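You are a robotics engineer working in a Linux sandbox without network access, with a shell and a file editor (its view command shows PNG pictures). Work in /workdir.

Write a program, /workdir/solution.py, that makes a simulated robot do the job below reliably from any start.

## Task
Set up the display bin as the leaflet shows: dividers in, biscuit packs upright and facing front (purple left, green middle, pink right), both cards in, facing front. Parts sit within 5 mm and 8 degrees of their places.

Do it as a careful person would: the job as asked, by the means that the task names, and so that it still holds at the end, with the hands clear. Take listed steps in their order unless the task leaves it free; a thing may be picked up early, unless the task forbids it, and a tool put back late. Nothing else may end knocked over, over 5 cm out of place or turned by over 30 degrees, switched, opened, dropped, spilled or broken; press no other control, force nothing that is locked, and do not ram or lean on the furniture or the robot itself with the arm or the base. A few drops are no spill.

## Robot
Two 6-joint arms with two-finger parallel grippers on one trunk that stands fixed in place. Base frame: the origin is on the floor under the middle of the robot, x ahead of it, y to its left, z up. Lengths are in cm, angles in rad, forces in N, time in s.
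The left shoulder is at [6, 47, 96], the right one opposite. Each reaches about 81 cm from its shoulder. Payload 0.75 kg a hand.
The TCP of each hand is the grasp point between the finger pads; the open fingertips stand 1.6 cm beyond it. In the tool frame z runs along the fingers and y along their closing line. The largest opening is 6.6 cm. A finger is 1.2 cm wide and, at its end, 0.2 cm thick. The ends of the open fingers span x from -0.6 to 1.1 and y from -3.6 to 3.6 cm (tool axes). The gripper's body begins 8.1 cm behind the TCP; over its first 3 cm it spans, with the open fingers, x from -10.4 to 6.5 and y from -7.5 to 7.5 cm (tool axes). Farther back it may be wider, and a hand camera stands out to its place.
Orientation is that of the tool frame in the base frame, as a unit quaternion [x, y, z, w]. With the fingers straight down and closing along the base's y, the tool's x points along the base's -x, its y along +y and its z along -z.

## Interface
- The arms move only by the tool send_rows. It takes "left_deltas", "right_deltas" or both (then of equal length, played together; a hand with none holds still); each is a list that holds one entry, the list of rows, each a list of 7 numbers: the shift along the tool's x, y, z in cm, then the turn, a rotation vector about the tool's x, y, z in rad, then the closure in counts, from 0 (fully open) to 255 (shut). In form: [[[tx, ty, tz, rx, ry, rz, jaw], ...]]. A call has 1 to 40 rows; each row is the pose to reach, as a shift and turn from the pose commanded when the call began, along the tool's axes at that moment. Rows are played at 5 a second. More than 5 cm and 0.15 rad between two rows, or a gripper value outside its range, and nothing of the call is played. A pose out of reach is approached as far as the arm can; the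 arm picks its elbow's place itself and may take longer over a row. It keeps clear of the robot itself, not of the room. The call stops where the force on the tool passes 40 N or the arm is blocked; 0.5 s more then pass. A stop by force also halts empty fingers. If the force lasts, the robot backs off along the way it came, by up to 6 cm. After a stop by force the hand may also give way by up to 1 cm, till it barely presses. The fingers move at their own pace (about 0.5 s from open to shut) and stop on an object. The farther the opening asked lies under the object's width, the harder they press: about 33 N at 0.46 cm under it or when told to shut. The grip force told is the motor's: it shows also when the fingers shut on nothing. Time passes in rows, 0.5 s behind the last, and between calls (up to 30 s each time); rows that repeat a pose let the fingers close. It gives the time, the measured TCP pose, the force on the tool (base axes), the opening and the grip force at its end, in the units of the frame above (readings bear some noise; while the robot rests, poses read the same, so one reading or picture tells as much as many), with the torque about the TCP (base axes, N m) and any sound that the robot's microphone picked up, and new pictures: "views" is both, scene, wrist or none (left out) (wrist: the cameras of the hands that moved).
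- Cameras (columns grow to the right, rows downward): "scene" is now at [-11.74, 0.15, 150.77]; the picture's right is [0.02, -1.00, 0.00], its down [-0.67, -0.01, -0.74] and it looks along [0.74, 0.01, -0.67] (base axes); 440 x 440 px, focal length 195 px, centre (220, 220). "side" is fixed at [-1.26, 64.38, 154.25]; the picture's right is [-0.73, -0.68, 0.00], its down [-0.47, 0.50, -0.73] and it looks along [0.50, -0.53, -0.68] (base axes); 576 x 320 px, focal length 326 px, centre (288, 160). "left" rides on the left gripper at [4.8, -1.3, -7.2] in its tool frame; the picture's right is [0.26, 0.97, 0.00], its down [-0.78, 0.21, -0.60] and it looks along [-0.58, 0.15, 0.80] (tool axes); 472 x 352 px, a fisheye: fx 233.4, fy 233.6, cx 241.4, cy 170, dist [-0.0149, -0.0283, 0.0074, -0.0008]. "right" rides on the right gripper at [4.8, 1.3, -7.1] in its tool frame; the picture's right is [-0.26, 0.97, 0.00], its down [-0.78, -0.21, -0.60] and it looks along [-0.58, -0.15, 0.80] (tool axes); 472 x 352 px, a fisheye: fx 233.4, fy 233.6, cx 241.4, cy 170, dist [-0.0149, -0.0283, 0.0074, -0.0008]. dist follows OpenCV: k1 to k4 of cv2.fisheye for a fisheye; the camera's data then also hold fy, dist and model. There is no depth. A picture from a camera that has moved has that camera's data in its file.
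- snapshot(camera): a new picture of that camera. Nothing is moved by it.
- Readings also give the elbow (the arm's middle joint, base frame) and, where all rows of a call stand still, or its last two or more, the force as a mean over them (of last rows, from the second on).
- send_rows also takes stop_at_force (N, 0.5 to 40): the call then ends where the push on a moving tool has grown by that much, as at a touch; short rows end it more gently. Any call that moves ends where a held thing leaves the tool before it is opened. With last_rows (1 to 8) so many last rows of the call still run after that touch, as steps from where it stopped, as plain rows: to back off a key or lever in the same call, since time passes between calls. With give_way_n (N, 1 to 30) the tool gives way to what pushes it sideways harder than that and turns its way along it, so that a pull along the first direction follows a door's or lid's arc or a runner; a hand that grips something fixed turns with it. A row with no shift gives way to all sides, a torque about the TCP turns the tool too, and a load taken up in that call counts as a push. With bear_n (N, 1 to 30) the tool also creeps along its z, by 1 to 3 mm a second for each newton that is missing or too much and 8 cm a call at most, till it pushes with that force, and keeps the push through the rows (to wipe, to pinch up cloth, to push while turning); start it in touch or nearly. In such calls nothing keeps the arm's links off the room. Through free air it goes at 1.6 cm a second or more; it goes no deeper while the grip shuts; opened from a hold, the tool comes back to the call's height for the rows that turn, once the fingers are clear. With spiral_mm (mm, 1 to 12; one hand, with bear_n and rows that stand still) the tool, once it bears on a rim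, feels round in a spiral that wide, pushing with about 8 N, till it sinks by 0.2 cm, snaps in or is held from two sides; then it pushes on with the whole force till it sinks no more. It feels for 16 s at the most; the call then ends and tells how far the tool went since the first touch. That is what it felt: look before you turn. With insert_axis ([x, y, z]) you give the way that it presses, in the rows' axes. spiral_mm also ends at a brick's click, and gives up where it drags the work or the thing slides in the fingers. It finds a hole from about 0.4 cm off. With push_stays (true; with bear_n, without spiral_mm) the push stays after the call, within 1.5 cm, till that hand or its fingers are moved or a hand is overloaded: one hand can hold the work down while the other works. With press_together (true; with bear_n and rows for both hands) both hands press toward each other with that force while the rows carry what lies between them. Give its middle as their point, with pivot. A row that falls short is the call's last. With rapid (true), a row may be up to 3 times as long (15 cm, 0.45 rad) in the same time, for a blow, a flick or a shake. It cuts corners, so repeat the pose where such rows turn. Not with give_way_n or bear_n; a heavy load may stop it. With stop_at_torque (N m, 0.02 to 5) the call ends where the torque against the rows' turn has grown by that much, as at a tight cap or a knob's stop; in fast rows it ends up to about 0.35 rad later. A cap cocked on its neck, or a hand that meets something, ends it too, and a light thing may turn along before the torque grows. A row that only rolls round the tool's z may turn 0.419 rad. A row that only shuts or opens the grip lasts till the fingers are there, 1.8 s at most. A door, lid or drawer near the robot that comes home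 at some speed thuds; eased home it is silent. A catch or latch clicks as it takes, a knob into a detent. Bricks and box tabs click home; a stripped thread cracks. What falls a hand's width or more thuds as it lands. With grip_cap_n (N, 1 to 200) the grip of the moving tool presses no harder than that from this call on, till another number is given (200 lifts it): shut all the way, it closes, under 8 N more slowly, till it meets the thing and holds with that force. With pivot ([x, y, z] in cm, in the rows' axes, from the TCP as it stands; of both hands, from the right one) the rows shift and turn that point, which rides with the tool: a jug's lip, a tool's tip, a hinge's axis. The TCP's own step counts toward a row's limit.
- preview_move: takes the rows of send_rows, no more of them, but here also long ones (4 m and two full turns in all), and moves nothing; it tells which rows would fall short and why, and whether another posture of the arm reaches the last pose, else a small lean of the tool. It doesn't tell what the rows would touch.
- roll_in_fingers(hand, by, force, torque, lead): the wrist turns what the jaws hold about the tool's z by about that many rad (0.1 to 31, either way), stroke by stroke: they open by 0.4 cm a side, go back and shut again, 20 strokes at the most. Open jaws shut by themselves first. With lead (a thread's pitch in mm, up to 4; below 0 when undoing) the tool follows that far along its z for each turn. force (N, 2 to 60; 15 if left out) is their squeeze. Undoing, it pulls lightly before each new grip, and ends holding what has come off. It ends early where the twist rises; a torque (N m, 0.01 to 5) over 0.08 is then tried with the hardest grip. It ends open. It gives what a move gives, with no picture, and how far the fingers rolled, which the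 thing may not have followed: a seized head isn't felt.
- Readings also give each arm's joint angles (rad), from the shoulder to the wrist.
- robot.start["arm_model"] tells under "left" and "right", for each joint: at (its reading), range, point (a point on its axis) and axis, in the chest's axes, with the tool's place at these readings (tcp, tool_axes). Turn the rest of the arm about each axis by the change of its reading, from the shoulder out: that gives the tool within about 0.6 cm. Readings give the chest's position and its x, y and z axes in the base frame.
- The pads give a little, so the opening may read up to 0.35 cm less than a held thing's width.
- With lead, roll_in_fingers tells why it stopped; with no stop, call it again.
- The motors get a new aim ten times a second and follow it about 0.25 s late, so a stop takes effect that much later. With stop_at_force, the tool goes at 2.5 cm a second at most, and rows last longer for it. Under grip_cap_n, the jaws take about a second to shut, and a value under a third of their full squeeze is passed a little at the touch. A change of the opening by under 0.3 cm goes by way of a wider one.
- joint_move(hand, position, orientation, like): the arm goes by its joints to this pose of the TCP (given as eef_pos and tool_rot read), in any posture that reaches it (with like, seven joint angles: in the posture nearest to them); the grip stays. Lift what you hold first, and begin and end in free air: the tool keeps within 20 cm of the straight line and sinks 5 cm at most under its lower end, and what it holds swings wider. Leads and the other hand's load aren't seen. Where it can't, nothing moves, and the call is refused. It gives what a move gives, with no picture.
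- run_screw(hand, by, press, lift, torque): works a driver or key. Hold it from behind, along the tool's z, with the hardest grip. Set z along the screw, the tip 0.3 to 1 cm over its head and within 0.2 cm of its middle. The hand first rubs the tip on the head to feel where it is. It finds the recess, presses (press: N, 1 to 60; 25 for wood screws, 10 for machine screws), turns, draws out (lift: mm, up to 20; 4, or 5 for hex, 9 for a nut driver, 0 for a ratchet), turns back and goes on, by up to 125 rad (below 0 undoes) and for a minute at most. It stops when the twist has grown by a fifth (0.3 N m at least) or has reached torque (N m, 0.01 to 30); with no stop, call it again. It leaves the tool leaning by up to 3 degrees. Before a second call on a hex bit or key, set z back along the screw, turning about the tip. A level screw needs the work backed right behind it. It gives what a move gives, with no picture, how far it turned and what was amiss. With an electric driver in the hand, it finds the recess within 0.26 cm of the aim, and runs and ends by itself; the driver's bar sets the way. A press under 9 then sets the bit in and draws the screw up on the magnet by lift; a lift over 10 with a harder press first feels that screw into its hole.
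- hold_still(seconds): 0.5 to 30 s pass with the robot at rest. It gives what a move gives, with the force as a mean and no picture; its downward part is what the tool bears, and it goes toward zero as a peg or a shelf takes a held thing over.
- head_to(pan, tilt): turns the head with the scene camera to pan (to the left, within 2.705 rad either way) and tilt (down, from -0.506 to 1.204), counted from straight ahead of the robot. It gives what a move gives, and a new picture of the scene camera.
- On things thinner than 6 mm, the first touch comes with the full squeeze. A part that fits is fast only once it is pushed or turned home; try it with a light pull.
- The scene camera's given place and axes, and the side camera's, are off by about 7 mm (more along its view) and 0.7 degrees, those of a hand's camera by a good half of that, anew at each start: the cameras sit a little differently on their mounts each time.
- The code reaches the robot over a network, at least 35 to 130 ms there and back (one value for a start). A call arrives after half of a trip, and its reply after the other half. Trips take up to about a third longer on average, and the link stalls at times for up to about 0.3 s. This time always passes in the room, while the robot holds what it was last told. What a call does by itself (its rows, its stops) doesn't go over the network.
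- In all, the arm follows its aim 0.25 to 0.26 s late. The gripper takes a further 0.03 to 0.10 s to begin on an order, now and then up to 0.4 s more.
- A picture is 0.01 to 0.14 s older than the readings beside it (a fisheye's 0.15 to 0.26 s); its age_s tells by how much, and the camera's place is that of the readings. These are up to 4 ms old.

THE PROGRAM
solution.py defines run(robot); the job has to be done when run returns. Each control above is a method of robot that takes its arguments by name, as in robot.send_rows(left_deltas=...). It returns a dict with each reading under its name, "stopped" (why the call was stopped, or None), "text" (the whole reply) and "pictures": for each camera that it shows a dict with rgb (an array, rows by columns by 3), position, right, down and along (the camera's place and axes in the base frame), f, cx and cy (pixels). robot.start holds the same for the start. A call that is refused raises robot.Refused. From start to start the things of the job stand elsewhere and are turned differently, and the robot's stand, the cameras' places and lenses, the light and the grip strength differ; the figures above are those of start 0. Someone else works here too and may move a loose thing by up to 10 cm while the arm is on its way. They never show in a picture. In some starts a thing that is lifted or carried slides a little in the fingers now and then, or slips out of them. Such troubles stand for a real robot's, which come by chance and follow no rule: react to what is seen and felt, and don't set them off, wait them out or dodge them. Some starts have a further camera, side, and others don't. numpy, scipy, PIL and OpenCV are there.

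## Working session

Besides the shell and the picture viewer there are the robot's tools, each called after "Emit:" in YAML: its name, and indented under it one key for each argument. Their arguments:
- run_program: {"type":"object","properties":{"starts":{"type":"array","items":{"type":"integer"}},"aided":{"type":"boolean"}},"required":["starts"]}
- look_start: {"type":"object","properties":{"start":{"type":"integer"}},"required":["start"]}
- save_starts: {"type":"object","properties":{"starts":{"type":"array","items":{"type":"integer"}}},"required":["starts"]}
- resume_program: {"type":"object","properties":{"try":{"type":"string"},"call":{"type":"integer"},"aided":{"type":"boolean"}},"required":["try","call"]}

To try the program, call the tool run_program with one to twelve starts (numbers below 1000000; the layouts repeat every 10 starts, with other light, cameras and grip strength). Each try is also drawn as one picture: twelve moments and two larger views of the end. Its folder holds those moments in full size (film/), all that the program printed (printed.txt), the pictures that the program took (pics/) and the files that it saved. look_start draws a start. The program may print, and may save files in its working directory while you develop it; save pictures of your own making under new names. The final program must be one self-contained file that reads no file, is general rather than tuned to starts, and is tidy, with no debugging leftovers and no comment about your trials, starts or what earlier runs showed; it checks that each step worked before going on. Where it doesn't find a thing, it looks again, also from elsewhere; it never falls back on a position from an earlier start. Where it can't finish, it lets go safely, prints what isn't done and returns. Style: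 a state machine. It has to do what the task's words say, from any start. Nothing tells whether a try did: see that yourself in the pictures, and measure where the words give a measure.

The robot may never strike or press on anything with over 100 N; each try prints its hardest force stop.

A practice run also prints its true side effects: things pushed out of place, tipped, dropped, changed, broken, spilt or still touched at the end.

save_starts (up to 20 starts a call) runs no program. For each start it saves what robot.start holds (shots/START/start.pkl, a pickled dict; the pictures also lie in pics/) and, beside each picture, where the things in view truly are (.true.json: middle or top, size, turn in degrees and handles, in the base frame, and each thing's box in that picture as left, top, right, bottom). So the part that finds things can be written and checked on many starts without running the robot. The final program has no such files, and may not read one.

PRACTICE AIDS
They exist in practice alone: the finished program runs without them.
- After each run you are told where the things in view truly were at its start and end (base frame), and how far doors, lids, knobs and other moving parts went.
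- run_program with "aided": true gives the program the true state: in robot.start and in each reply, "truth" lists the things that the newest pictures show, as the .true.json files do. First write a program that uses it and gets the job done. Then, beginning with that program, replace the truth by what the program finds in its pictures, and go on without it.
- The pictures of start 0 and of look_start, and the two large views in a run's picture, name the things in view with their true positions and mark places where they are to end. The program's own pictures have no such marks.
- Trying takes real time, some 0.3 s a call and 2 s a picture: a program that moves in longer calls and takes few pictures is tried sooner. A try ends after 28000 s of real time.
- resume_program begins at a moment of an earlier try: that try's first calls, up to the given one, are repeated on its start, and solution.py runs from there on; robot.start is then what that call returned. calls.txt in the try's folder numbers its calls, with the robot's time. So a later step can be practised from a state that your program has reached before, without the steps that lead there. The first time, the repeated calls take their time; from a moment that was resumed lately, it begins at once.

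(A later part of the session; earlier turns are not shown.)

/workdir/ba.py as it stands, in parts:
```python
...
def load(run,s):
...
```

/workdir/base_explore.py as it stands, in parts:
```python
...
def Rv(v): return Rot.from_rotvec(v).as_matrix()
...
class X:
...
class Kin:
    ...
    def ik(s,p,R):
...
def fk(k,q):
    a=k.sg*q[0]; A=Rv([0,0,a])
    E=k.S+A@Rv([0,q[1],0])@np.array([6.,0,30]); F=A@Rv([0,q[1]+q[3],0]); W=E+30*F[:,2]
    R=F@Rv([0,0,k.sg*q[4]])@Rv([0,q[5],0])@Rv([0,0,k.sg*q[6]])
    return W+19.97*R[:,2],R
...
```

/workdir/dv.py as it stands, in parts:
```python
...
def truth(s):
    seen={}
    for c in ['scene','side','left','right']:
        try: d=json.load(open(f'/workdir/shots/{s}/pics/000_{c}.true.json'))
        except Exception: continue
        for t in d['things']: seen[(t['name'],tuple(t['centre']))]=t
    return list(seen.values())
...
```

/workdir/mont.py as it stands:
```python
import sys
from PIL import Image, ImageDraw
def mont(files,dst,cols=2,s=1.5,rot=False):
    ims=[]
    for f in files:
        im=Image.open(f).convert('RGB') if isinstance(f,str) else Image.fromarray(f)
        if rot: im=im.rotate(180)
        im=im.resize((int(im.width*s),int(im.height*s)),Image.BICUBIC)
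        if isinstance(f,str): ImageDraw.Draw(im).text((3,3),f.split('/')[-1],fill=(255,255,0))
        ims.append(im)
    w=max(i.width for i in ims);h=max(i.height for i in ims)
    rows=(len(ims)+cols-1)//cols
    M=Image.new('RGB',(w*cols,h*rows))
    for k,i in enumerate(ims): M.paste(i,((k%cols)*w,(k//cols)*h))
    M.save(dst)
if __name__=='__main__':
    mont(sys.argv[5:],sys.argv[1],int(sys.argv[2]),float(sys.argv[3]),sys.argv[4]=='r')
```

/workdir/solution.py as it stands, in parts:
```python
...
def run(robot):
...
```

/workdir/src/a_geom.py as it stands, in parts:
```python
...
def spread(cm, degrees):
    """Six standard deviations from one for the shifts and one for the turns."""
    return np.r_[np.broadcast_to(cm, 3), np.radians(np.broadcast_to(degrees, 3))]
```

View /workdir/start0/pics/000_scene.png

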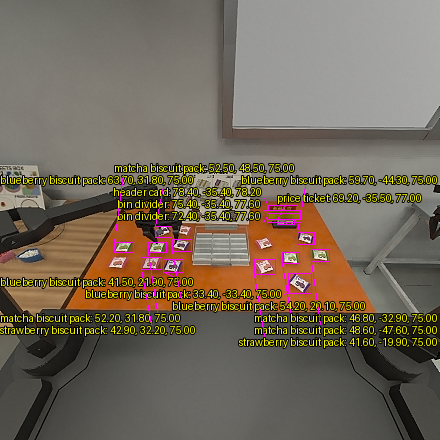

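```bash
cd /workdir && ls runs/004_start0/pics | head -80; cat runs/004_start0/printed.txt | cut -c1-170 | head -50; cat ba3.py; cat fitfinger.py
```

```text
000_left.json
000_left.png
000_right.json
000_right.png
000_scene.json
000_scene.png
000_side.json
000_side.png
002_right.json
002_right.png
002_scene.json
002_scene.png
003_right.json
003_right.png
004_right.json
004_right.png
005_right.json
005_right.png
007_right.json
007_right.png
008_right.json
008_right.png
009_right.json
009_right.png
011_right.json
011_right.png
012_right.json
012_right.png
013_right.json
013_right.png
015_right.json
015_right.png
016_right.json
016_right.png
018_right.json
018_right.png
019_right.json
019_right.png
021_right.json
021_right.png
022_right.json
022_right.png
023_right.json
023_right.png
025_right.json
025_right.png
026_right.json
026_right.png
028_right.json
028_right.png
029_right.json
029_right.png
032_left.json
032_left.png
033_left.json
033_left.png
035_left.json
035_left.png
 left t 2.2 cmd [ 36.  35. 105.] err [ 0.15 -0.17 -0.13] [-0.1  0.3  0.2] F [4.3, -1.0, 1.5] w 6.59 None
a right t 6.0 cmd [ 40. -30. 105.] err [-0.29 -0.17 -0.41] [-1.   0.5  0.1] F [-4.0, -1.1, -1.8] w 6.59 None
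leaf1 right t 9.3 cmd [ 62.  -5. 100.] err [ 0.16 -0.22 -1.05] [-1.5  0.7 -0.2] F [-6.1, -4.6, -0.4] w 6.59 None
leaf2 right t 10.9 cmd [64.  0. 97.] err [ 0.27 -0.33 -1.2 ] [-1.7  0.5 -0.1] F [-4.3, -5.1, -0.8] w 6.59 None
leaf3 right t 12.5 cmd [65. -3. 90.] err [ 0.19 -0.49 -0.8 ] [-1.4  0.2  0.1] F [0.3, 2.1, 1.3] w 6.59 None
bin1 right t 14.3 cmd [60. -3. 86.] err [-0.32 -0.53 -2.99] [-2.5  1.2  0.2] F [7.4, 6.6, -1.6] w 6.59 None
bin2 right t 15.9 cmd [52. -5. 85.] err [ 0.02 -0.7  -2.55] [-2.2  1.  -0.1] F [3.5, 2.6, -2.3] w 6.59 None
bin3 right t 18.1 cmd [48. -6. 83.] err [-0.1  -0.77 -2.31] [-2.3  1.   0. ] F [4.4, 4.5, -1.3] w 6.59 None
bin4 right t 19.7 cmd [42. -1. 84.] err [ 0.11 -0.6  -1.17] [-1.7 -0.   0.3] F [-4.8, -7.2, 0.3] w 6.59 None
bin5 right t 21.3 cmd [39. -3. 79.] err [ 0.02 -0.99 -2.38] [-2.9  0.7 -0.3] F [3.3, 5.7, -2.8] w 6.59 None
bin6 right t 23.2 cmd [ 40. -10.  90.] err [ 0.03 -0.81 -2.4 ] [-3.   0.8  0.1] F [0.2, 0.9, -2.7] w 6.59 None
bin7 right t 27.0 cmd [ 47. -12.  83.] err [-0.13 -0.69 -0.77] [-1.5  0.2 -0.2] F [-4.4, -4.1, 0.7] w 6.59 None
bin8 right t 28.8 cmd [ 56. -13.  83.] err [ 0.07 -0.75 -0.85] [-1.8  0.2 -0.1] F [-2.7, -1.4, 1.1] w 6.59 None
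bin9 right t 30.8 cmd [42. -9. 83.] err [-0.2  -0.58 -2.08] [-2.1  0.6  0. ] F [5.6, 4.4, -2.4] w 6.59 None
rack1 right t 34.6 cmd [ 62. -35.  88.] err [ 0.   -0.27 -0.5 ] [-0.9  0.3  0.1] F [-5.9, -1.8, -0.4] w 6.59 None
rack2 right t 36.2 cmd [ 65. -35.  80.] err [ 0.09 -0.28 -0.05] [-1.   0.  -0.1] F [-0.5, 1.2, 2.3] w 6.59 None
rack2b right t 39.0 cmd [ 60. -46.  85.] err [ 0.03 -0.32 -1.31] [-0.8  1.1 -0.2] F [5.7, -0.4, -2.2] w 6.59 None
rack3 right t 40.9 cmd [ 71. -46.  82.] err [-0.17 -0.36 -0.3 ] [-0.7  0.4 -0. ] F [-8.0, 0.8, 0.4] w 6.59 None
pack0 right t 44.9 cmd [ 46.8 -36.   88. ] err [ 0.18 -0.36 -0.95] [-1.3  0.6 -0.1] F [4.4, 1.6, -1.6] w 6.59 None
pack right t 46.5 cmd [ 46.8 -33.   80. ] err [ 0.26 -0.44  0.2 ] [-0.8 -0.3 -0.3] F [0.0, -0.3, 0.7] w 6.59 None
pack2 right t 48.9 cmd [ 40. -33.  77.] err [ 0.5  -0.46  0.12] [-0.7 -0.4  0. ] F [0.5, 1.0, 1.2] w 6.59 None
pack3 right t 50.2 cmd [ 46.  -40.   77.5] err [-4.55  5.21 -0.78] [ -0.8  -0.7 -71. ] F [1.9, 0.9, -2.5] w 6.59 None
end right t 54.5 cmd [ 40. -40. 100.] err [-0.84 11.21 -0.89] [ -1.5  -1.1 -70.7] F [-3.6, -2.8, -1.1] w 6.59 None
leaf4 left t 58.0 cmd [ 66.  12. 100.] err [-0.11 -0.05 -0.18] [-0.   0.6  0.3] F [-5.3, 3.5, -1.1] w 6.59 None
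leaf5 left t 59.6 cmd [66.  8. 92.] err [-0.1   0.   -0.18] [ 0.2  0.6 -0.2] F [-4.5, 4.4, 0.7] w 6.59 None
binl left t 61.4 cmd [62.  3. 86.] err [-0.11  0.02  0.09] [0.  0.3 0.1] F [-5.5, 3.8, 0.9] w 6.59 None
 left t 65.6 cmd [ 36.  35. 105.] err [ 0.21 -0.19 -0.28] [-0.3  0.1 -0.2] F [3.5, -1.8, 1.9] w 6.59 None
from ba2 import *
A=pickle.load(open('ba2.pkl','rb')); A=[it for it in A if it['w']>4]
P=np.array([3.25,.4,2.7,3.3,12.6,4.25,.2,.45,2.2,9.3,13.2,.2]); B={0:np.array([51.4,0,0.]),3:np.array([51.4,0,0.])}
for it in A: it['e0']=it['e'].copy()
P0=P.copy(); nP=len(P)
for rnd,reach in enumerate([14,11,9,7,5,4,3,3,2.5,2.5]):
    sc=max(.5,reach/3.5)
    for it in A:
        E,ok,n1=all_edges(it,P,B[it['s']],cam(it)); it['ok']=ok; it['n1']=n1; it['ob']=(E,*observe(it,E,reach))
    for _ in range(3):
        ng=nP+6; Hg=np.zeros((ng,ng)); gg=np.zeros(ng); keep=[]
        X0=bin_all(P)[0][0]; dX=[(bin_all(P+1e-4*e)[0][0]-X0) for e in np.eye(nP)]
        for it in A:
            E,f,n,w=it['ob']; b=B[it['s']]; ok=it['ok']; n1=it['n1']
            def F(e,Xb=X0,b=b): return ((proj(it['pic'],carry(inv(cam(it,e)),np.vstack([E[0][:n1],carry(binpose(b),Xb[ok])])))-f)*n).sum(1)
            e=it['e']; r=F(e); Je=np.stack([(F(e+1e-4*u)-r)/1e-4 for u in np.eye(6)],1)
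            Jg=np.zeros((len(r),ng))
            for j in range(nP): Jg[:,j]=(F(e,X0+dX[j])-r)/1e-4
            for j in range(3): Jg[:,nP+(3 if it['s'] else 0)+j]=(F(e,X0,b+1e-4*np.eye(3)[j])-r)/1e-4
            W=w/(1+(r/sc)**2)**2/sc**2/4; pr=1/spread(.4,.8)**2
            H=Je.T@(Je*W[:,None]); it['H']=H; Hee=H+np.diag(pr); ge=Je.T@(W*r)+pr*(e-it['e0']); Heg=Je.T@(Jg*W[:,None])
            Hi=np.linalg.inv(Hee); Hg+=Jg.T@(Jg*W[:,None])-Heg.T@Hi@Heg; gg+=Jg.T@(W*r)-Heg.T@Hi@ge; keep.append((Hi,ge,Heg))
            it['good']=(w*(np.abs(r)<1)).sum(); it['rms']=np.median(np.abs(r[w>0])) if (w>0).any() else 9; it['r']=r
        pr=np.r_[np.full(nP,1/(.03 if rnd<2 else .2)**2),np.full(6,.1)]
        d=-np.linalg.solve(Hg+np.diag(pr),gg+pr*np.r_[P-P0,np.zeros(6)]); P=P+d[:nP]; B[0]=B[0]+d[nP:nP+3]; B[3]=B[3]+d[nP+3:]
        for it,(Hi,ge,Heg) in zip(A,keep): it['e']=it['e']-Hi@(ge+Heg@d)
    print(reach,dict(zip(names,P.round(3).tolist())),B[0],np.degrees(B[0][2]).round(2),B[3],np.degrees(B[3][2]).round(2),np.median([it['rms'] for it in A]).round(3))
ims=[]
for it in A:
    E,ok,n1=all_edges(it,P,B[it['s']],cam(it)); it['ob']=(E,*observe(it,E,3))
    if it['run'][:3]=='004' and it['tag'] in('bin2','bin3','bin4','bin7','bin8','bin9'): ims.append(view(it,1.3))
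mont(ims,'v/a.png',3,1,True)
for it in A: it['pic'].pop('maps',None)
pickle.dump((A,P,B),open('ba3.pkl','wb'))
from edge0 import *
from scipy.optimize import least_squares
items=[]; 
for s in (0,3):
    st,log=pickle.load(open(f'runs/008_start{s}/log.pkl','rb'))
    for t,o,c in log:
        if t.startswith('jaw'):
            for h,p in o['pictures'].items():
                if o[h+'_width']>2: items.append(((s,h),p,o[h+'_width']))
G={}
for s in range(30):
    d=pickle.load(open(f'shots/{s}/start.pkl','rb'))
    for h in('left','right'):
        items.append(((s,h),d['pictures'][h],d[h+'_width']))
        G.setdefault(h,[]).append(lg(inv(T(Rq(d[h+'_tool_rot']),d[h+'_eef_pos']))@camT(d['pictures'][h])))
np.set_printoptions(precision=3)
for h in G: print(h,np.mean(G[h],0),np.std(G[h],0),lg(nominal(h)))
NOM={h:ex(np.mean(G[h],0)) for h in G}
keys=sorted(set(i[0] for i in items))
def model(v,w):
    xa,za,xb,zb,xc,sa,xd,sd,s0,sc=v; L=[]
    for sg in(1,-1):
        f=lambda x,s,z:[x,sg*(w/2+s+s0),z]
        L+=[(f(xb+(xc-xb)*.04,0,zb-.28),f(xc,sc,-5),16,[1,0,0],'dark'),(f(xa-.15,0,za),f(xb+.15,0,zb),5,[0,0,-1],'dark'),(f(xa,sa,za),f(xd,sd,-2.5),14,[-1,-sg*.3,0],'dark')]
    return edges(L)
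v=np.array([.6,1.6,-.6,1.6,-.9,.1,2.5,1.3,0,0]); m={k:np.zeros(6) for k in keys}
def pts(v,mm,k,w):
    X,D,I,K=model(v,w); M=inv(frame(p=mm[:3])@NOM[k[1]]@frame(rot(mm[3:]))); return carry(M,X),D@M[:3,:3].T,I@M[:3,:3].T,K
sig=spread(.4,.4)
for it,reach in enumerate([30,25,20,14,10,6,4,3,3]):
    ob=[match(p,*pts(v,m[k],k,w),reach) for k,p,w in items]
    sc=max(.5,reach/4)
    for _ in range(4):
        n=10+6*len(keys); H=np.zeros((n,n)); g=np.zeros(n); allr=[]
        for (k,p,w),(f,nn,ww) in zip(items,ob):
            x=np.r_[v,m[k]]; F=lambda x:((proj(p,pts(x[:10],x[10:],k,w)[0])-f)*nn).sum(1)
            r=F(x); J=np.stack([(F(x+1e-4*e)-r)/1e-4 for e in np.eye(16)],1); W=ww/(1+(r/sc)**2)**2/sc**2/3
            i=np.r_[:10,10+6*keys.index(k)+np.arange(6)]; H[np.ix_(i,i)]+=J.T@(J*W[:,None]); g[i]+=J.T@(W*r); allr.append(r[ww>0])
        pr=np.r_[np.full(10,.01),np.tile(1/sig**2,len(keys))]; x=np.r_[np.zeros(10),np.concatenate([m[k] for k in keys])]
        d=-np.linalg.solve(H+np.diag(pr),g+pr*x); v=v+d[:10]
        for j,k in enumerate(keys): m[k]=m[k]+d[10+6*j:16+6*j]
    print(reach,v,np.median(np.abs(np.concatenate(allr))))
A=np.array([m[k] for k in keys]); print(A.mean(0),A.std(0),np.abs(A).max(0)); print({k:m[k] for k in keys if k[0] in(0,3)})
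ims=[]
for j in (0,2,7,20,33,50):
    k,p,w=items[j]; ims.append(show(p,proj(p,pts(v,m[k],k,w)[0]),ob[j][0],ob[j][2],1.2))
mont(ims,'v/a.png',3,1)
pickle.dump((v,m,NOM),open('finger.pkl','wb'))
```

```bash
cd /workdir && python3 -c "
from mont import mont
mont(['runs/004_start0/pics/%s_right.png'%n for n in ('008','011','012','013','015','016')],'v/a.png',3,1.3,True)
"; grep -n "" runs/004_start0/calls.txt | cut -c1-120 | head -40
```

```text
1:1 2.2 s send_rows
2:2 6.0 s send_rows
3:3 9.3 s send_rows
4:4 10.9 s send_rows
5:5 12.5 s send_rows
6:6 14.3 s send_rows
7:7 15.9 s send_rows
8:8 18.1 s send_rows
9:9 19.7 s send_rows
10:10 21.3 s send_rows
11:11 23.2 s send_rows
12:12 27.0 s send_rows
13:13 28.8 s send_rows
14:14 30.8 s send_rows
15:15 34.6 s send_rows
16:16 36.2 s send_rows
17:17 39.0 s send_rows
18:18 40.9 s send_rows
19:19 44.9 s send_rows
20:20 46.5 s send_rows
21:21 48.9 s send_rows
22:22 50.2 s send_rows
23:23 54.5 s send_rows
24:24 58.0 s send_rows
25:25 59.6 s send_rows
26:26 61.4 s send_rows
27:27 65.6 s send_rows
```

View /workdir/v/a.png

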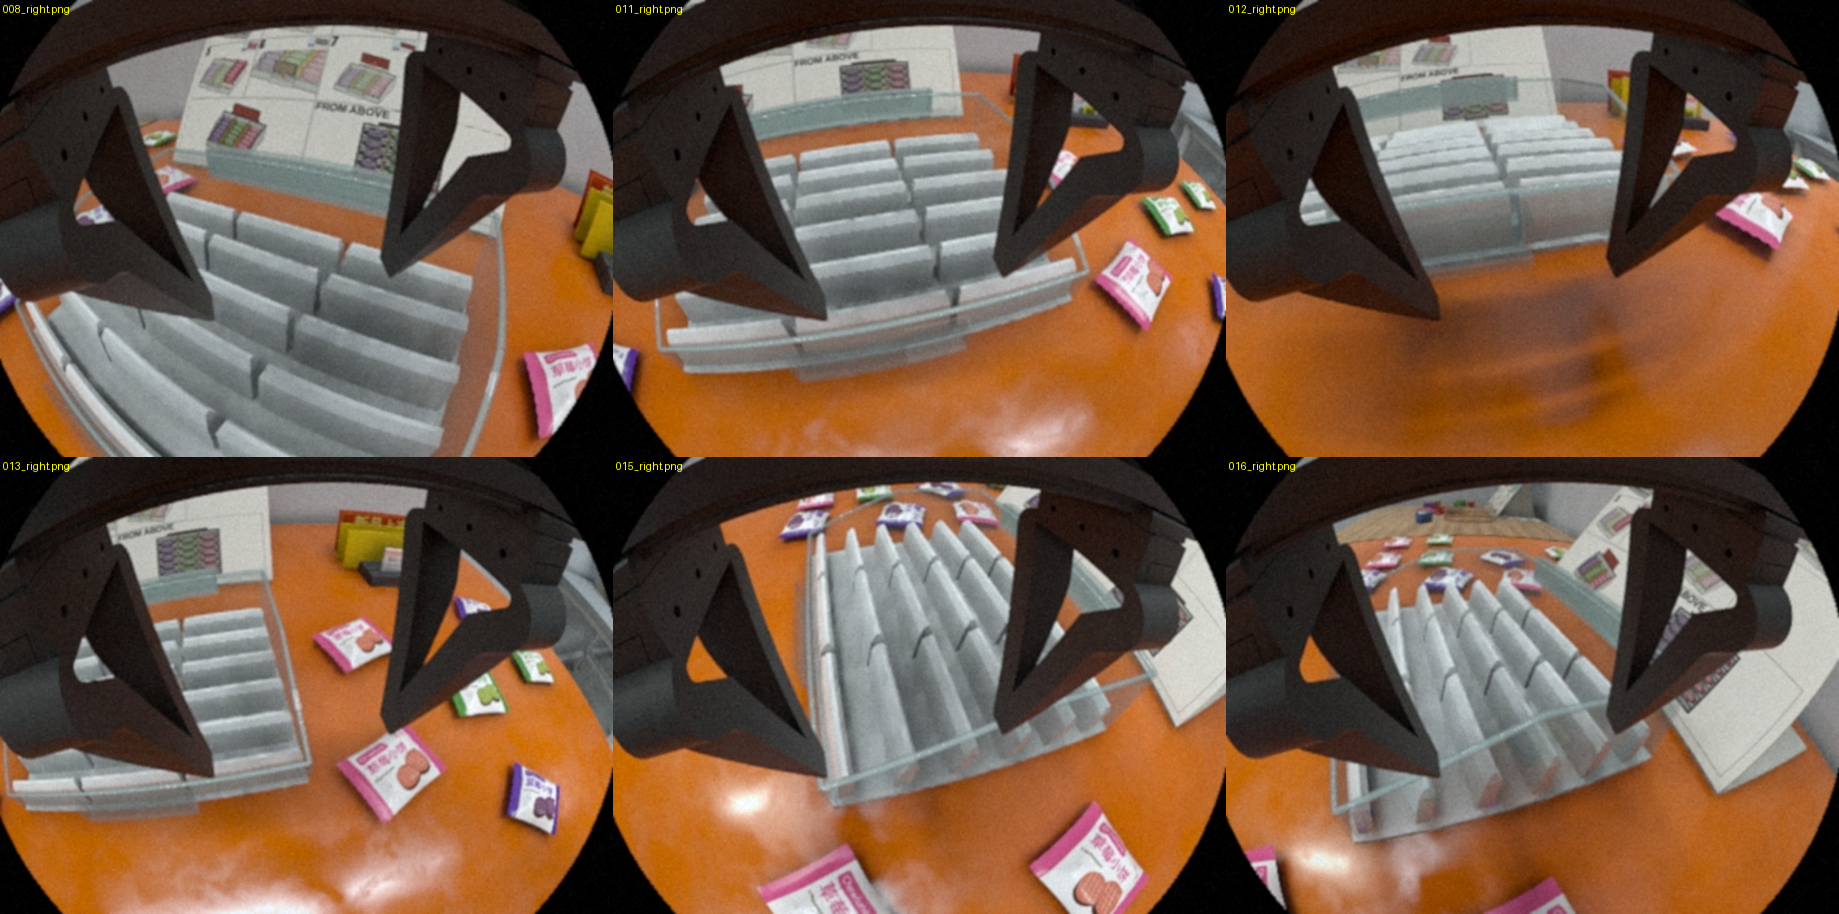

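```bash
cd /workdir && rm -f ba1.pkl ba2.pkl && cat > an1.py <<'EOF'
from ba2 import *
A,P,B=pickle.load(open('ba3.pkl','rb'))
print(P,B)
print(sorted(set(round(t['centre'][2],2) for s in range(30) for t in truth(s) if 'pack' in t['name'])))
for it in A:
    if it['s']==0 and it['h']=='right':
        sd=np.sqrt(np.diag(np.linalg.inv(it['H']+np.diag(1/spread(1.,4)**2))))
        R=it['tool'][:3,:3]
        print(it['run'][:3],it['tag'].ljust(6),it['q'][[0,1,3,4,5,6]].round(1),'e',it['e'][:3],np.degrees(it['e'][3:]).round(1),'tool',np.degrees(R.T@it['e'][3:]).round(1),int(it['good']),round(it['rms'],2),sd[:3].max().round(2),np.degrees(sd[3:]).max().round(2))
EOF
python3 an1.py
```

```text
[ 3.21  0.43  2.66  3.48 12.71  4.27  0.13  0.4   2.46  9.42 13.17  0.16] {0: array([51.82, -0.03, -0.  ]), 3: array([51.81,  0.04,  0.  ])}
[75.0]
008 jaw0   [0.7 0.2 1.9 0.1 1.2 0.7] e [ 0.01 -0.1  -0.1 ] [-1.5 -1.3  0.8] tool [ 1.7 -1.3 -0.4] 72 0.19 0.17 0.52
008 jaw70  [0.7 0.2 1.9 0.1 1.2 0.6] e [-0.02 -0.08 -0.08] [-1.5 -1.4  0.9] tool [ 1.7 -1.4 -0.5] 44 0.19 0.22 0.76
008 c0     [-0.2  0.2  2.2  0.9  0.8  2. ] e [-0.17  0.12 -0.04] [-1.1  0.5  1.3] tool [-0.4 -1.3 -1.1] 170 0.36 0.12 0.43
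008 c1     [ 0.8  0.5  1.5  0.2  0.9 -0.8] e [-0.21 -0.16 -0.06] [-1.3 -1.1  0.7] tool [ 1.1  1.1 -1.1] 253 0.3 0.08 0.26
008 c2     [0.8 0.7 1.3 0.5 0.8 0.3] e [-0.41 -0.03 -0.2 ] [-1.2 -1.1  0.6] tool [ 1.3 -0.5 -1.2] 258 0.29 0.07 0.25
008 c3     [ 0.6  0.8  0.9 -0.5  1.8  0.6] e [-0.01  0.19  0.26] [-1.6 -1.4  0.2] tool [ 1.6 -1.4  0.5] 65 0.28 0.27 0.63
008 c4     [ 1.1  0.2  1.8 -0.3  0.9 -0.3] e [-0.1  -0.    0.05] [-0.8 -1.8  0.7] tool [ 1.7  0.5 -1.1] 162 0.24 0.24 0.47
008 c5     [ 0.8  0.9  0.8  0.2  1.4 -2.6] e [ 0.04 -0.07 -0.19] [-1.3 -1.5  0.1] tool [-1.7  1.  -0.2] 93 0.45 0.11 0.67
008 c6     [ 1.   0.5  1.6 -0.3  1.2  2.6] e [0.06 0.17 0.13] [-1.1 -1.7  1. ] tool [-1.8 -1.2 -0.5] 70 0.32 0.13 0.41
008 c7     [0.7 0.7 1.1 0.1 1.7 0.6] e [-0.03 -0.   -0.06] [-1.7 -1.4  0.2] tool [ 1.8 -1.2  0.4] 125 0.32 0.13 0.44
008 c8     [ 1.2  0.4  1.6 -0.5  0.8  1.6] e [-0.24  0.15  0.09] [-0.6 -1.7  0.8] tool [-0.  -1.5 -1.3] 193 0.2 0.11 0.35
008 c9     [ 0.4  0.4  1.7  0.2  1.3 -1.1] e [-0.08 -0.23  0.09] [-1.8 -1.   0.7] tool [ 1.2  1.8 -0.2] 175 0.25 0.14 0.5
008 c10    [ 1.   1.   0.7 -0.4  1.6 -0.4] e [-0.06  0.05  0.15] [-1.  -2.2  0.2] tool [2.3 0.7 0.4] 262 0.27 0.08 0.26
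008 c11    [0.7 0.8 1.  0.  0.7 2. ] e [-0.2   0.21  0.1 ] [-1.2 -0.9  0.5] tool [-0.3 -0.9 -1.3] 99 0.34 0.13 0.7
008 c12    [ 0.2  0.6  1.4  0.1  1.  -1.4] e [-0.05 -0.09  0.16] [-1.5 -0.4  0.6] tool [ 0.2  1.4 -0.9] 120 0.35 0.15 0.48
008 c13    [ 0.7  0.9  0.8 -0.   1.8  1.1] e [-0.01  0.11  0.04] [-1.8 -1.3  0.1] tool [ 1.1 -1.9  0.5] 138 0.28 0.09 0.33
008 c14    [0.6 0.9 0.7 0.2 1.5 2.3] e [ 0.07  0.08 -0.08] [-1.7 -0.7 -0.1] tool [-1.  -1.5 -0. ] 175 0.37 0.13 0.45
008 c15    [0.6 0.8 1.1 0.5 0.9 1.9] e [-0.15  0.01 -0.15] [-1.1 -0.5  0.7] tool [-0.  -1.1 -0.8] 118 0.46 0.09 0.6
008 c16    [ 1.2  0.7  1.2 -0.1  1.2  0.8] e [-0.11  0.02  0.01] [-0.9 -1.7  0.4] tool [ 1.5 -1.3 -0.5] 171 0.26 0.12 0.26
008 c17    [ 1.2  0.9  0.9 -0.5  1.7 -0.2] e [-0.04  0.06  0.18] [-0.6 -2.2  0.7] tool [2.3 0.4 0.3] 176 0.29 0.1 0.31
008 c18    [ 0.1  0.2  1.9  0.3  0.6 -1.4] e [-0.25  0.06  0.08] [-1.3  0.1  0.6] tool [ 0.1  1.  -1. ] 62 0.26 0.18 0.46
008 c19    [0.7 0.8 1.  0.5 1.1 0.9] e [-0.22 -0.01 -0.2 ] [-1.4 -0.8  0.3] tool [ 1.1 -1.1 -0.5] 268 0.37 0.07 0.31
008 c20    [ 0.6  0.6  1.5 -0.2  0.7 -2.4] e [-0.    0.09  0.25] [-1.3 -1.1  0.8] tool [-0.9  0.9 -1.3] 159 0.32 0.09 0.43
008 c21    [ 0.7  0.8  1.  -0.1  1.8  0.9] e [-0.03  0.06  0.12] [-1.7 -1.6  0.3] tool [ 1.3 -1.8  0.6] 112 0.29 0.12 0.38
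008 c22    [ 1.1  0.4  1.7 -0.3  0.8  0. ] e [-0.18  0.02  0.04] [-0.8 -1.7  0.8] tool [ 1.6 -0.1 -1.2] 260 0.27 0.1 0.24
008 c23    [0.7 0.4 1.8 0.7 0.6 1.5] e [-0.26  0.1  -0.07] [-1.2 -0.4  0.9] tool [ 0.5 -1.  -1.2] 182 0.31 0.09 0.42
004 a      [ 0.5  0.1  1.5 -0.   1.6  0.5] e [-0.06  0.06  0.07] [-1.9 -1.1 -0.1] tool [ 1.9 -1.1  0.1] 113 0.3 0.39 0.76
004 leaf1  [ 0.7  0.8  0.8 -0.2  0.7  0.3] e [-0.16  0.04  0.03] [-1.  -0.7  0.4] tool [ 0.5 -0.2 -1.1] 26 0.1 0.92 1.2
004 leaf2  [ 0.7  1.2  0.3 -0.4  0.9  0.4] e [-0.17  0.05  0.01] [-0.9 -0.9  0.3] tool [ 0.5 -0.5 -1.1] 12 0.1 0.98 2.66
004 leaf3  [ 0.7  1.1  0.5 -0.5  0.8  0.6] e [-0.14  0.05  0.05] [-0.9 -1.1  0.5] tool [ 0.4 -0.8 -1.2] 9 0.15 0.99 3.47
004 bin1   [ 0.7  1.1  0.7 -0.   0.8  0. ] e [-0.25  0.06 -0.06] [-1.4 -0.9  0.1] tool [ 1.3  0.2 -1. ] 72 0.23 0.11 1.0
004 bin2   [ 0.7  0.9  1.  -0.   1.   0. ] e [-0.19  0.01  0.04] [-1.3 -1.2  0.3] tool [ 1.5 -0.  -0.9] 134 0.35 0.04 0.31
004 bin3   [ 0.8  0.8  1.3 -0.2  0.8  0.9] e [-0.23  0.11  0.02] [-1.1 -1.4  0.7] tool [ 0.8 -1.2 -1.2] 152 0.37 0.03 0.22
004 bin4   [ 0.9  1.   0.8 -0.1  1.4  0.9] e [-0.12  0.01 -0.  ] [-1.3 -1.9  0.2] tool [ 1.3 -1.9 -0.3] 217 0.33 0.06 0.21
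004 bin5   [ 1.   0.8  1.3 -0.4  0.9  1.3] e [-0.11  0.13  0.09] [-0.9 -1.1  0.8] tool [ 0.6 -1.1 -1. ] 78 0.39 0.09 0.31
004 bin6   [ 0.8  0.6  1.3 -0.   1.3  0.8] e [-0.09  0.01  0.05] [-1.4 -1.5  0.4] tool [ 1.4 -1.6 -0.3] 159 0.26 0.08 0.26
004 bin7   [ 0.7  0.8  1.1 -0.   1.2 -0.9] e [-0.   -0.14  0.05] [-1.4 -1.4  0.5] tool [ 1.4  1.4 -0.4] 186 0.35 0.07 0.3
004 bin8   [ 0.6  0.9  1.   0.1  1.  -1.1] e [-0.13 -0.17 -0.06] [-1.4 -0.9  0.5] tool [ 0.7  1.3 -0.9] 87 0.37 0.14 0.43
004 bin9   [ 0.8  0.8  1.2 -0.   1.2 -0.8] e [-0.16 -0.22 -0.16] [-1.2 -1.8  0.5] tool [ 1.8  1.2 -0.4] 72 0.67 0.17 0.46
004 rack1  [ 0.2  0.7  1.2 -0.1  1.   0.3] e [-0.05  0.08  0.05] [-1.6 -0.6  0.4] tool [ 1.5 -0.6 -0.8] 20 0.23 0.58 2.09
004 rack2  [ 0.2  0.8  1.3 -0.2  0.7  0.4] e [-0.02  0.15  0.06] [-1.5 -0.5  0.8] tool [ 1.  -0.5 -1.3] 15 0.24 0.47 2.17
004 rack2b [-0.   0.6  1.4  0.2  0.8 -1.2] e [-0.05 -0.02  0.1 ] [-1.7  0.2  0.5] tool [ 0.4  1.5 -0.9] 28 0.33 0.15 0.62
004 rack3  [-0.1  1.   0.9  0.4  0.9 -1.9] e [-0.02 -0.07 -0.07] [-1.4  0.2  0.7] tool [-0.5  1.  -1.2] 46 0.38 0.86 0.91
004 pack0  [ 0.3  0.4  1.7 -0.   1.1  0.3] e [-0.01 -0.06  0.13] [-1.5 -0.4  0.7] tool [ 1.5 -0.4 -0.6] 66 0.3 0.16 0.69
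004 pack   [ 0.3  0.5  1.7 -0.   0.9  0.3] e [-0.06 -0.01  0.13] [-1.4 -0.6  0.8] tool [ 1.4 -0.6 -0.8] 43 0.36 0.07 0.58
004 pack2  [ 0.5  0.4  2.4 -2.1  0.4  2.6] e [-0.13  0.45  0.1 ] [-0.4 -0.6  1.5] tool [-0.5 -0.6 -1.5] 41 0.33 0.07 0.32
004 pack3  [ 0.3  0.4  2.4 -3.1  0.3  3.1] e [-0.12  0.31  0.02] [-0.1 -0.1  1.5] tool [-0.8 -0.  -1.3] 34 0.37 0.18 1.1
005 s40    [0.8 0.7 1.1 0.  0.8 0. ] e [-0.23  0.02 -0.07] [-1.2 -1.2  0.4] tool [ 1.3 -0.  -1.1] 220 0.26 0.05 0.21
005 s0     [ 0.7  0.7  1.2  0.   0.8 -0. ] e [-0.25  0.06 -0.03] [-1.3 -1.1  0.4] tool [ 1.3  0.1 -1.1] 173 0.25 0.06 0.26
005 s-20   [ 0.7  0.7  1.2 -0.   0.8 -0. ] e [-0.27  0.08 -0.05] [-1.2 -1.   0.3] tool [ 1.2  0.1 -1. ] 157 0.33 0.08 0.34
005 s0     [ 0.7  0.7  1.2 -0.   0.8  0. ] e [-0.23  0.08 -0.03] [-1.3 -1.   0.3] tool [ 1.3  0.1 -1. ] 183 0.31 0.07 0.27
005 s0     [0.7 0.7 1.2 0.  0.8 0. ] e [-0.25  0.05 -0.02] [-1.3 -1.   0.3] tool [ 1.3  0.1 -1. ] 187 0.31 0.07 0.28
```

```bash
cd /workdir && cat > an2.py <<'EOF'
from ba2 import *
A,P,B=pickle.load(open('ba3.pkl','rb'))
def feats(it,kinds):
    q=it['q']; sg=1 if it['h']=='right' else -1
    Az=Rv([0,0,sg*q[0]]); F=Az@Rv([0,q[1]+q[3],0]); F2=F@Rv([0,0,sg*q[4]]); R=it['tool'][:3,:3]; p=it['tool'][:3,3]
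    S=np.array([6,-47*sg,96.]); W=p-19.97*R[:,2]; E=W-30*F[:,2]
    L=[];Z=np.zeros(3); r=np.radians
    def add(t,w,s): L.append(np.r_[t,w]*s)
    if 'j' in kinds:
        for a in (Az[:,2],Az[:,1],Az[:,0],F[:,2],F2[:,1],R[:,2]): add(Z,a,r(2.5))
    if 'c' in kinds:
        for a in np.eye(3): add(a,Z,.25)
    if 't' in kinds:
        for a in R.T: add(a,Z,.2); add(Z,a,r(.4))
    if 'a' in kinds:
        for a in Az.T: add(a,Z,.2)
    if 'l' in kinds:
        for a,o,s in ((Az[:,2],S,.2),(Az[:,1],S,.2),(Az[:,1],E,.3),(F[:,2],W,.5),(F2[:,1],W,.5)): add(np.cross(a,p-o),Z,r(s))
    if 'q' in kinds:
        for u in (q[0]-.7,q[1]-.7,q[3]-1.2,q[4],q[5]-1.1):
            for a in Az.T: add(Z,a*u,r(.7)); add(a*u,Z,.12)
    if 'w' in kinds:
        for a in np.eye(3): add(Z,a,r(1.5))
    if 'f' in kinds:
        add(Z,F[:,0],r(1.5)); add(Z,F2[:,0],r(1.5))
    return np.array(L).T
for kinds in ['jc','jct','jcta','jctl','jctal','jctalw','jctalf','jctalq','jctalqwf']:
    out=[]
    for key in [(0,'left'),(0,'right'),(3,'left'),(3,'right')]:
        G=[it for it in A if (it['s'],it['h'])==key and it['run'][:3]=='008' and it['good']>90 and it['rms']<.42]
        Ph=[feats(it,kinds) for it in G]; Ws=[np.linalg.inv(np.linalg.inv(it['H']+1e-3*np.eye(6))+np.diag(spread(.05,.1)**2)) for it in G]
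        res=[]
        for i in range(len(G)):
            H=np.eye(Ph[0].shape[1])+sum(Ph[j].T@Ws[j]@Ph[j] for j in range(len(G)) if j!=i); g=sum(Ph[j].T@Ws[j]@G[j]['e'] for j in range(len(G)) if j!=i)
            res.append(G[i]['e']-Ph[i]@np.linalg.solve(H,g))
        res=np.array(res); out.append('%d: %.2fmm %.2fdeg'%(len(G),10*np.sqrt((res[:,:3]**2).mean()),np.degrees(np.sqrt((res[:,3:]**2).mean()))))
    print(kinds.ljust(9),out)
for key in [(0,'left'),(3,'left'),(3,'right')]:
    G=[it for it in A if (it['s'],it['h'])==key and it['run'][:3]=='008' and it['good']>90 and it['rms']<.42]
    E=np.array([it['e'] for it in G]); print(key,E[:,:3].mean(0),E[:,:3].std(0),np.degrees(E[:,3:]).mean(0),np.degrees(E[:,3:]).std(0))
EOF
python3 an2.py
```

```text
jc        ['22: 3.00mm 0.40deg', '19: 1.21mm 0.20deg', '24: 1.72mm 0.24deg', '21: 2.59mm 0.31deg']
jct       ['22: 2.97mm 0.38deg', '19: 1.11mm 0.18deg', '24: 1.76mm 0.24deg', '21: 2.46mm 0.27deg']
jcta      ['22: 2.77mm 0.33deg', '19: 1.10mm 0.18deg', '24: 1.51mm 0.20deg', '21: 1.72mm 0.19deg']
jctl      ['22: 0.80mm 0.16deg', '19: 0.63mm 0.15deg', '24: 0.78mm 0.13deg', '21: 0.75mm 0.17deg']
jctal     ['22: 0.82mm 0.16deg', '19: 0.62mm 0.15deg', '24: 0.75mm 0.13deg', '21: 0.74mm 0.17deg']
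jctalw    ['22: 0.86mm 0.16deg', '19: 0.60mm 0.12deg', '24: 0.75mm 0.12deg', '21: 0.75mm 0.18deg']
jctalf    ['22: 0.82mm 0.17deg', '19: 0.60mm 0.15deg', '24: 0.76mm 0.14deg', '21: 0.74mm 0.16deg']
jctalq    ['22: 0.84mm 0.16deg', '19: 0.47mm 0.10deg', '24: 0.66mm 0.12deg', '21: 0.74mm 0.15deg']
jctalqwf  ['22: 0.86mm 0.16deg', '19: 0.48mm 0.10deg', '24: 0.67mm 0.12deg', '21: 0.74mm 0.16deg']
(0, 'left') [-0.19  0.05  0.27] [0.24 0.19 0.38] [-4.16  1.68  1.  ] [0.92 1.69 0.74]
(3, 'left') [0.03 0.19 0.15] [0.12 0.18 0.19] [-1.99  1.5   0.37] [0.75 0.83 0.46]
(3, 'right') [ 0.18 -0.59  0.11] [0.15 0.32 0.23] [-0.53  2.24  1.67] [1.61 1.08 0.95]
```

```bash
cd /workdir
cat > an3.py <<'EOF'
from dv import *
np.set_printoptions(precision=2)
for s in range(0,30,4):
    d=pickle.load(open(f'shots/{s}/start.pkl','rb'))
    r=[]
    for h in('left','right'):
        k=Kin(d['arm_model'],h); p,R=fk(k,np.array(d[h+'_joint angles'])); r+=[k.S,p-d[h+'_eef_pos'],d[h+'_eef_pos']]
    print(s,d['chest position'],np.array(d['chest axes'])[0],*r,list(d['pictures']))
print(d.keys()); print(d['arm_model']['right'])
rows=[]
for run in('008_start0','008_start3','004_start0','005_start0','006_start0'):
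    st,log=pickle.load(open(f'runs/{run}/log.pkl','rb')); K={h:Kin(st['arm_model'],h) for h in('left','right')}
    if run[:3]!='008': continue
    prev={}
    for t,o,c in log:
        for h in K:
            if h+'_joint angles' not in o: continue
            q=np.array(o[h+'_joint angles']); qc=K[h].ik(*c[h])[0]
            if h in prev and t.startswith('c') and np.abs(qc-prev[h][1]).max()>.01: rows.append((run,h,q,qc,qc-prev[h][1]))
            prev[h]=(q,qc)
pickle.dump(rows,open('hyst.pkl','wb'))
def G(q):
    k=K['right']; Az=np.eye(3); E=Rv([0,q[1],0])@np.array([6.,0,30]); F=Rv([0,q[1]+q[3],0]); W=E+30*F[:,2]; F2=F@Rv([0,0,q[4]]); z=(F2@Rv([0,q[5],0]))[:,2]
    g=np.array([0,0,-1.]); h=np.cross(z,g)
    return np.array([E[0]/30,F[0,2],h[1],h@F[:,2],h@F2[:,1]])
for key in sorted(set((r[0],r[1]) for r in rows)):
    S=[r for r in rows if r[:2]==key]; sg=1 if key[1]=='right' else -1
    g=np.array([G(r[2]*[1,1,1,1,sg,1,1]) for r in S]); e=np.array([(r[2]-r[3])*1000 for r in S]); dq=np.array([r[4] for r in S]); print(key,len(S))
    for j,cols in((0,[]),(1,[0,1,2]),(3,[1,2]),(4,[3]),(5,[4]),(6,[])):
        ok=np.abs(dq[:,j])>.06; sn=np.sign(dq[ok,j])[:,None]; X=np.c_[np.ones(ok.sum()),g[ok][:,cols]]; X=np.c_[X,-sn*X]
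        b=np.linalg.lstsq(X,e[ok,j],rcond=None)[0]; print('  J',j+1,ok.sum(),'centre',b[:len(b)//2],'half',b[len(b)//2:],'rms',(X@b-e[ok,j]).std().round(2))
EOF
python3 an3.py
```

```text
0 [-0.0, -0.02, 96.0] [1. 0. 0.] [ 6. 47. 96.] [ 0.04 -0.03  0.03] [36.61, 19.99, 98.31] [  6. -47.  96.] [ 0.02 -0.01  0.05] [33.16, -71.1, 105.39] ['scene', 'right', 'left', 'side']
4 [-0.0, 0.01, 96.0] [1. 0. 0.] [ 6. 47. 96.] [ 0.03 -0.04 -0.08] [37.61, 17.98, 101.17] [  6. -47.  96.] [ 0.   -0.01 -0.04] [27.51, -8.39, 106.41] ['scene', 'right', 'left', 'side']
8 [0.0, -0.01, 96.01] [1. 0. 0.] [ 6. 47. 96.] [ 0.02 -0.03 -0.04] [32.95, 12.62, 98.97] [  6. -47.  96.] [ 0.05  0.06 -0.04] [26.16, -12.11, 108.38] ['scene', 'right', 'left', 'side']
12 [-0.01, 0.0, 96.0] [1. 0. 0.] [ 6. 47. 96.] [ 0.05 -0.03  0.03] [36.09, 20.97, 99.99] [  6. -47.  96.] [ 0.03  0.03 -0.  ] [32.78, -13.1, 102.04] ['scene', 'right', 'left', 'side']
16 [0.0, -0.01, 95.99] [1. 0. 0.] [ 6. 47. 96.] [-0.01 -0.02 -0.03] [32.33, 14.19, 102.26] [  6. -47.  96.] [0.03 0.05 0.  ] [33.6, -10.76, 104.08] ['scene', 'right', 'left', 'side']
20 [-0.01, 0.01, 96.0] [1. 0. 0.] [ 6. 47. 96.] [ 0.01 -0.01 -0.  ] [32.47, 13.85, 102.5] [  6. -47.  96.] [-0.01  0.05 -0.01] [31.41, -16.2, 105.08] ['scene', 'right', 'left', 'side']
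24 [0.0, 0.01, 95.99] [1. 0. 0.] [ 6. 47. 96.] [-0.01 -0.03 -0.03] [33.41, 11.28, 103.96] [  6. -47.  96.] [0.02 0.06 0.  ] [37.77, -17.45, 98.76] ['scene', 'right', 'left', 'side']
28 [-0.0, -0.0, 95.99] [1. 0. 0.] [ 6. 47. 96.] [-0.02 -0.   -0.06] [33.19, 11.84, 98.37] [  6. -47.  96.] [ 0.02 -0.01 -0.08] [32.79, -12.97, 103.25] ['scene', 'right', 'left', 'side']
dict_keys(['stopped', 'text', 'time', 'left_eef_pos', 'left_tool_rot', 'left_wrist_force', 'left_ft_torque', 'left_width', 'left_gripper_force', 'left_joint angles', 'left_elbow', 'right_eef_pos', 'right_tool_rot', 'right_wrist_force', 'right_ft_torque', 'right_width', 'right_gripper_force', 'right_joint angles', 'right_elbow', 'chest position', 'chest axes', 'head pan, tilt', 'pictures', 'arm_model'])
{'at': [0.90321, 0.26616, 0.0, 1.31022, 0.00279, 1.58214, 0.89762], 'range': [[-3.05433, 3.05433], [-1.81514, 1.22173], [0.0, 0.0], [0.03491, 3.10669], [-3.05433, 3.05433], [-1.8326, 2.19911], [-3.05433, 3.05433]], 'point': [[6.0, -47.0, -4.8], [6.0, -47.0, 0.0], [6.0, -47.0, 0.0], [14.44, -36.29, 27.38], [26.83, -20.59, 27.26], [33.02, -12.73, 27.21], [32.89, -12.85, 16.73]], 'axis': [[0.0, 0.0, 1.0], [-0.7853, 0.6192, 0.0], [0.0, 0.0, 0.0], [-0.7853, 0.6192, 0.0], [0.6191, 0.7853, -0.0057], [-0.7853, 0.6192, 0.0027], [-0.0127, -0.0117, -0.9999]], 'slides': [False, False, False, False, False, False, False], 'tcp': [32.77, -12.97, 7.24], 'tool_axes': [[-0.9999, -0.0046, 0.012], [-0.0048, 0.9999, -0.0116], [-0.0119, -0.0117, -0.9999]]}
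('008_start0', 'left') 24
  J 1 21 centre [0.51] half [1.01] rms 1.77
  J 2 21 centre [-15.29  26.49  15.6   -4.55] half [ 39.47  -0.92 -23.38   5.42] rms 2.17
  J 4 22 centre [-5.91 12.11 11.28] half [4.05 3.77 8.97] rms 5.11
  J 5 24 centre [ -0.74 -10.83] half [ 1.06 -0.88] rms 3.31
  J 6 22 centre [ 1.01 -2.38] half [2.94 4.98] rms 4.19
  J 7 24 centre [-1.7] half [3.74] rms 2.94
('008_start0', 'right') 24
  J 1 21 centre [0.02] half [1.5] rms 1.41
  J 2 19 centre [ 28.87  19.86 -22.94   0.89] half [-7.86  3.64 19.9   7.18] rms 1.61
  J 4 22 centre [-1.3   6.11  2.86] half [-2.25 10.23  7.03] rms 3.81
  J 5 23 centre [0.47 6.17] half [ 3.51 -0.49] rms 2.57
  J 6 23 centre [ 1.62 11.08] half [2.55 1.93] rms 2.96
  J 7 24 centre [-1.87] half [3.57] rms 3.63
('008_start3', 'left') 24
  J 1 21 centre [0.79] half [1.19] rms 2.35
  J 2 21 centre [ 30.19  41.84 -44.13   3.27] half [ -2.52 -20.84  35.52  -1.79] rms 2.63
  J 4 22 centre [ 4.38  2.48 -4.32] half [ 28.62 -25.89   0.42] rms 5.89
  J 5 24 centre [-0.13 -5.83] half [3.52 1.32] rms 2.79
  J 6 22 centre [-0.4  3.9] half [ 5.12 -1.57] rms 4.1
  J 7 24 centre [-0.76] half [3.52] rms 4.79
('008_start3', 'right') 24
  J 1 21 centre [0.02] half [1.4] rms 1.71
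  J 2 19 centre [ 41.88   7.21 -26.95  -0.29] half [-3.85 19.39  1.36  6.99] rms 3.32
  J 4 22 centre [-39.96  47.88  14.68] half [-41.78  52.52   6.33] rms 5.87
  J 5 23 centre [0.85 8.58] half [ 2.57 -1.64] rms 3.61
  J 6 23 centre [-1.58 -2.34] half [4.15 4.17] rms 4.1
  J 7 24 centre [-0.7] half [2.65] rms 4.78
```

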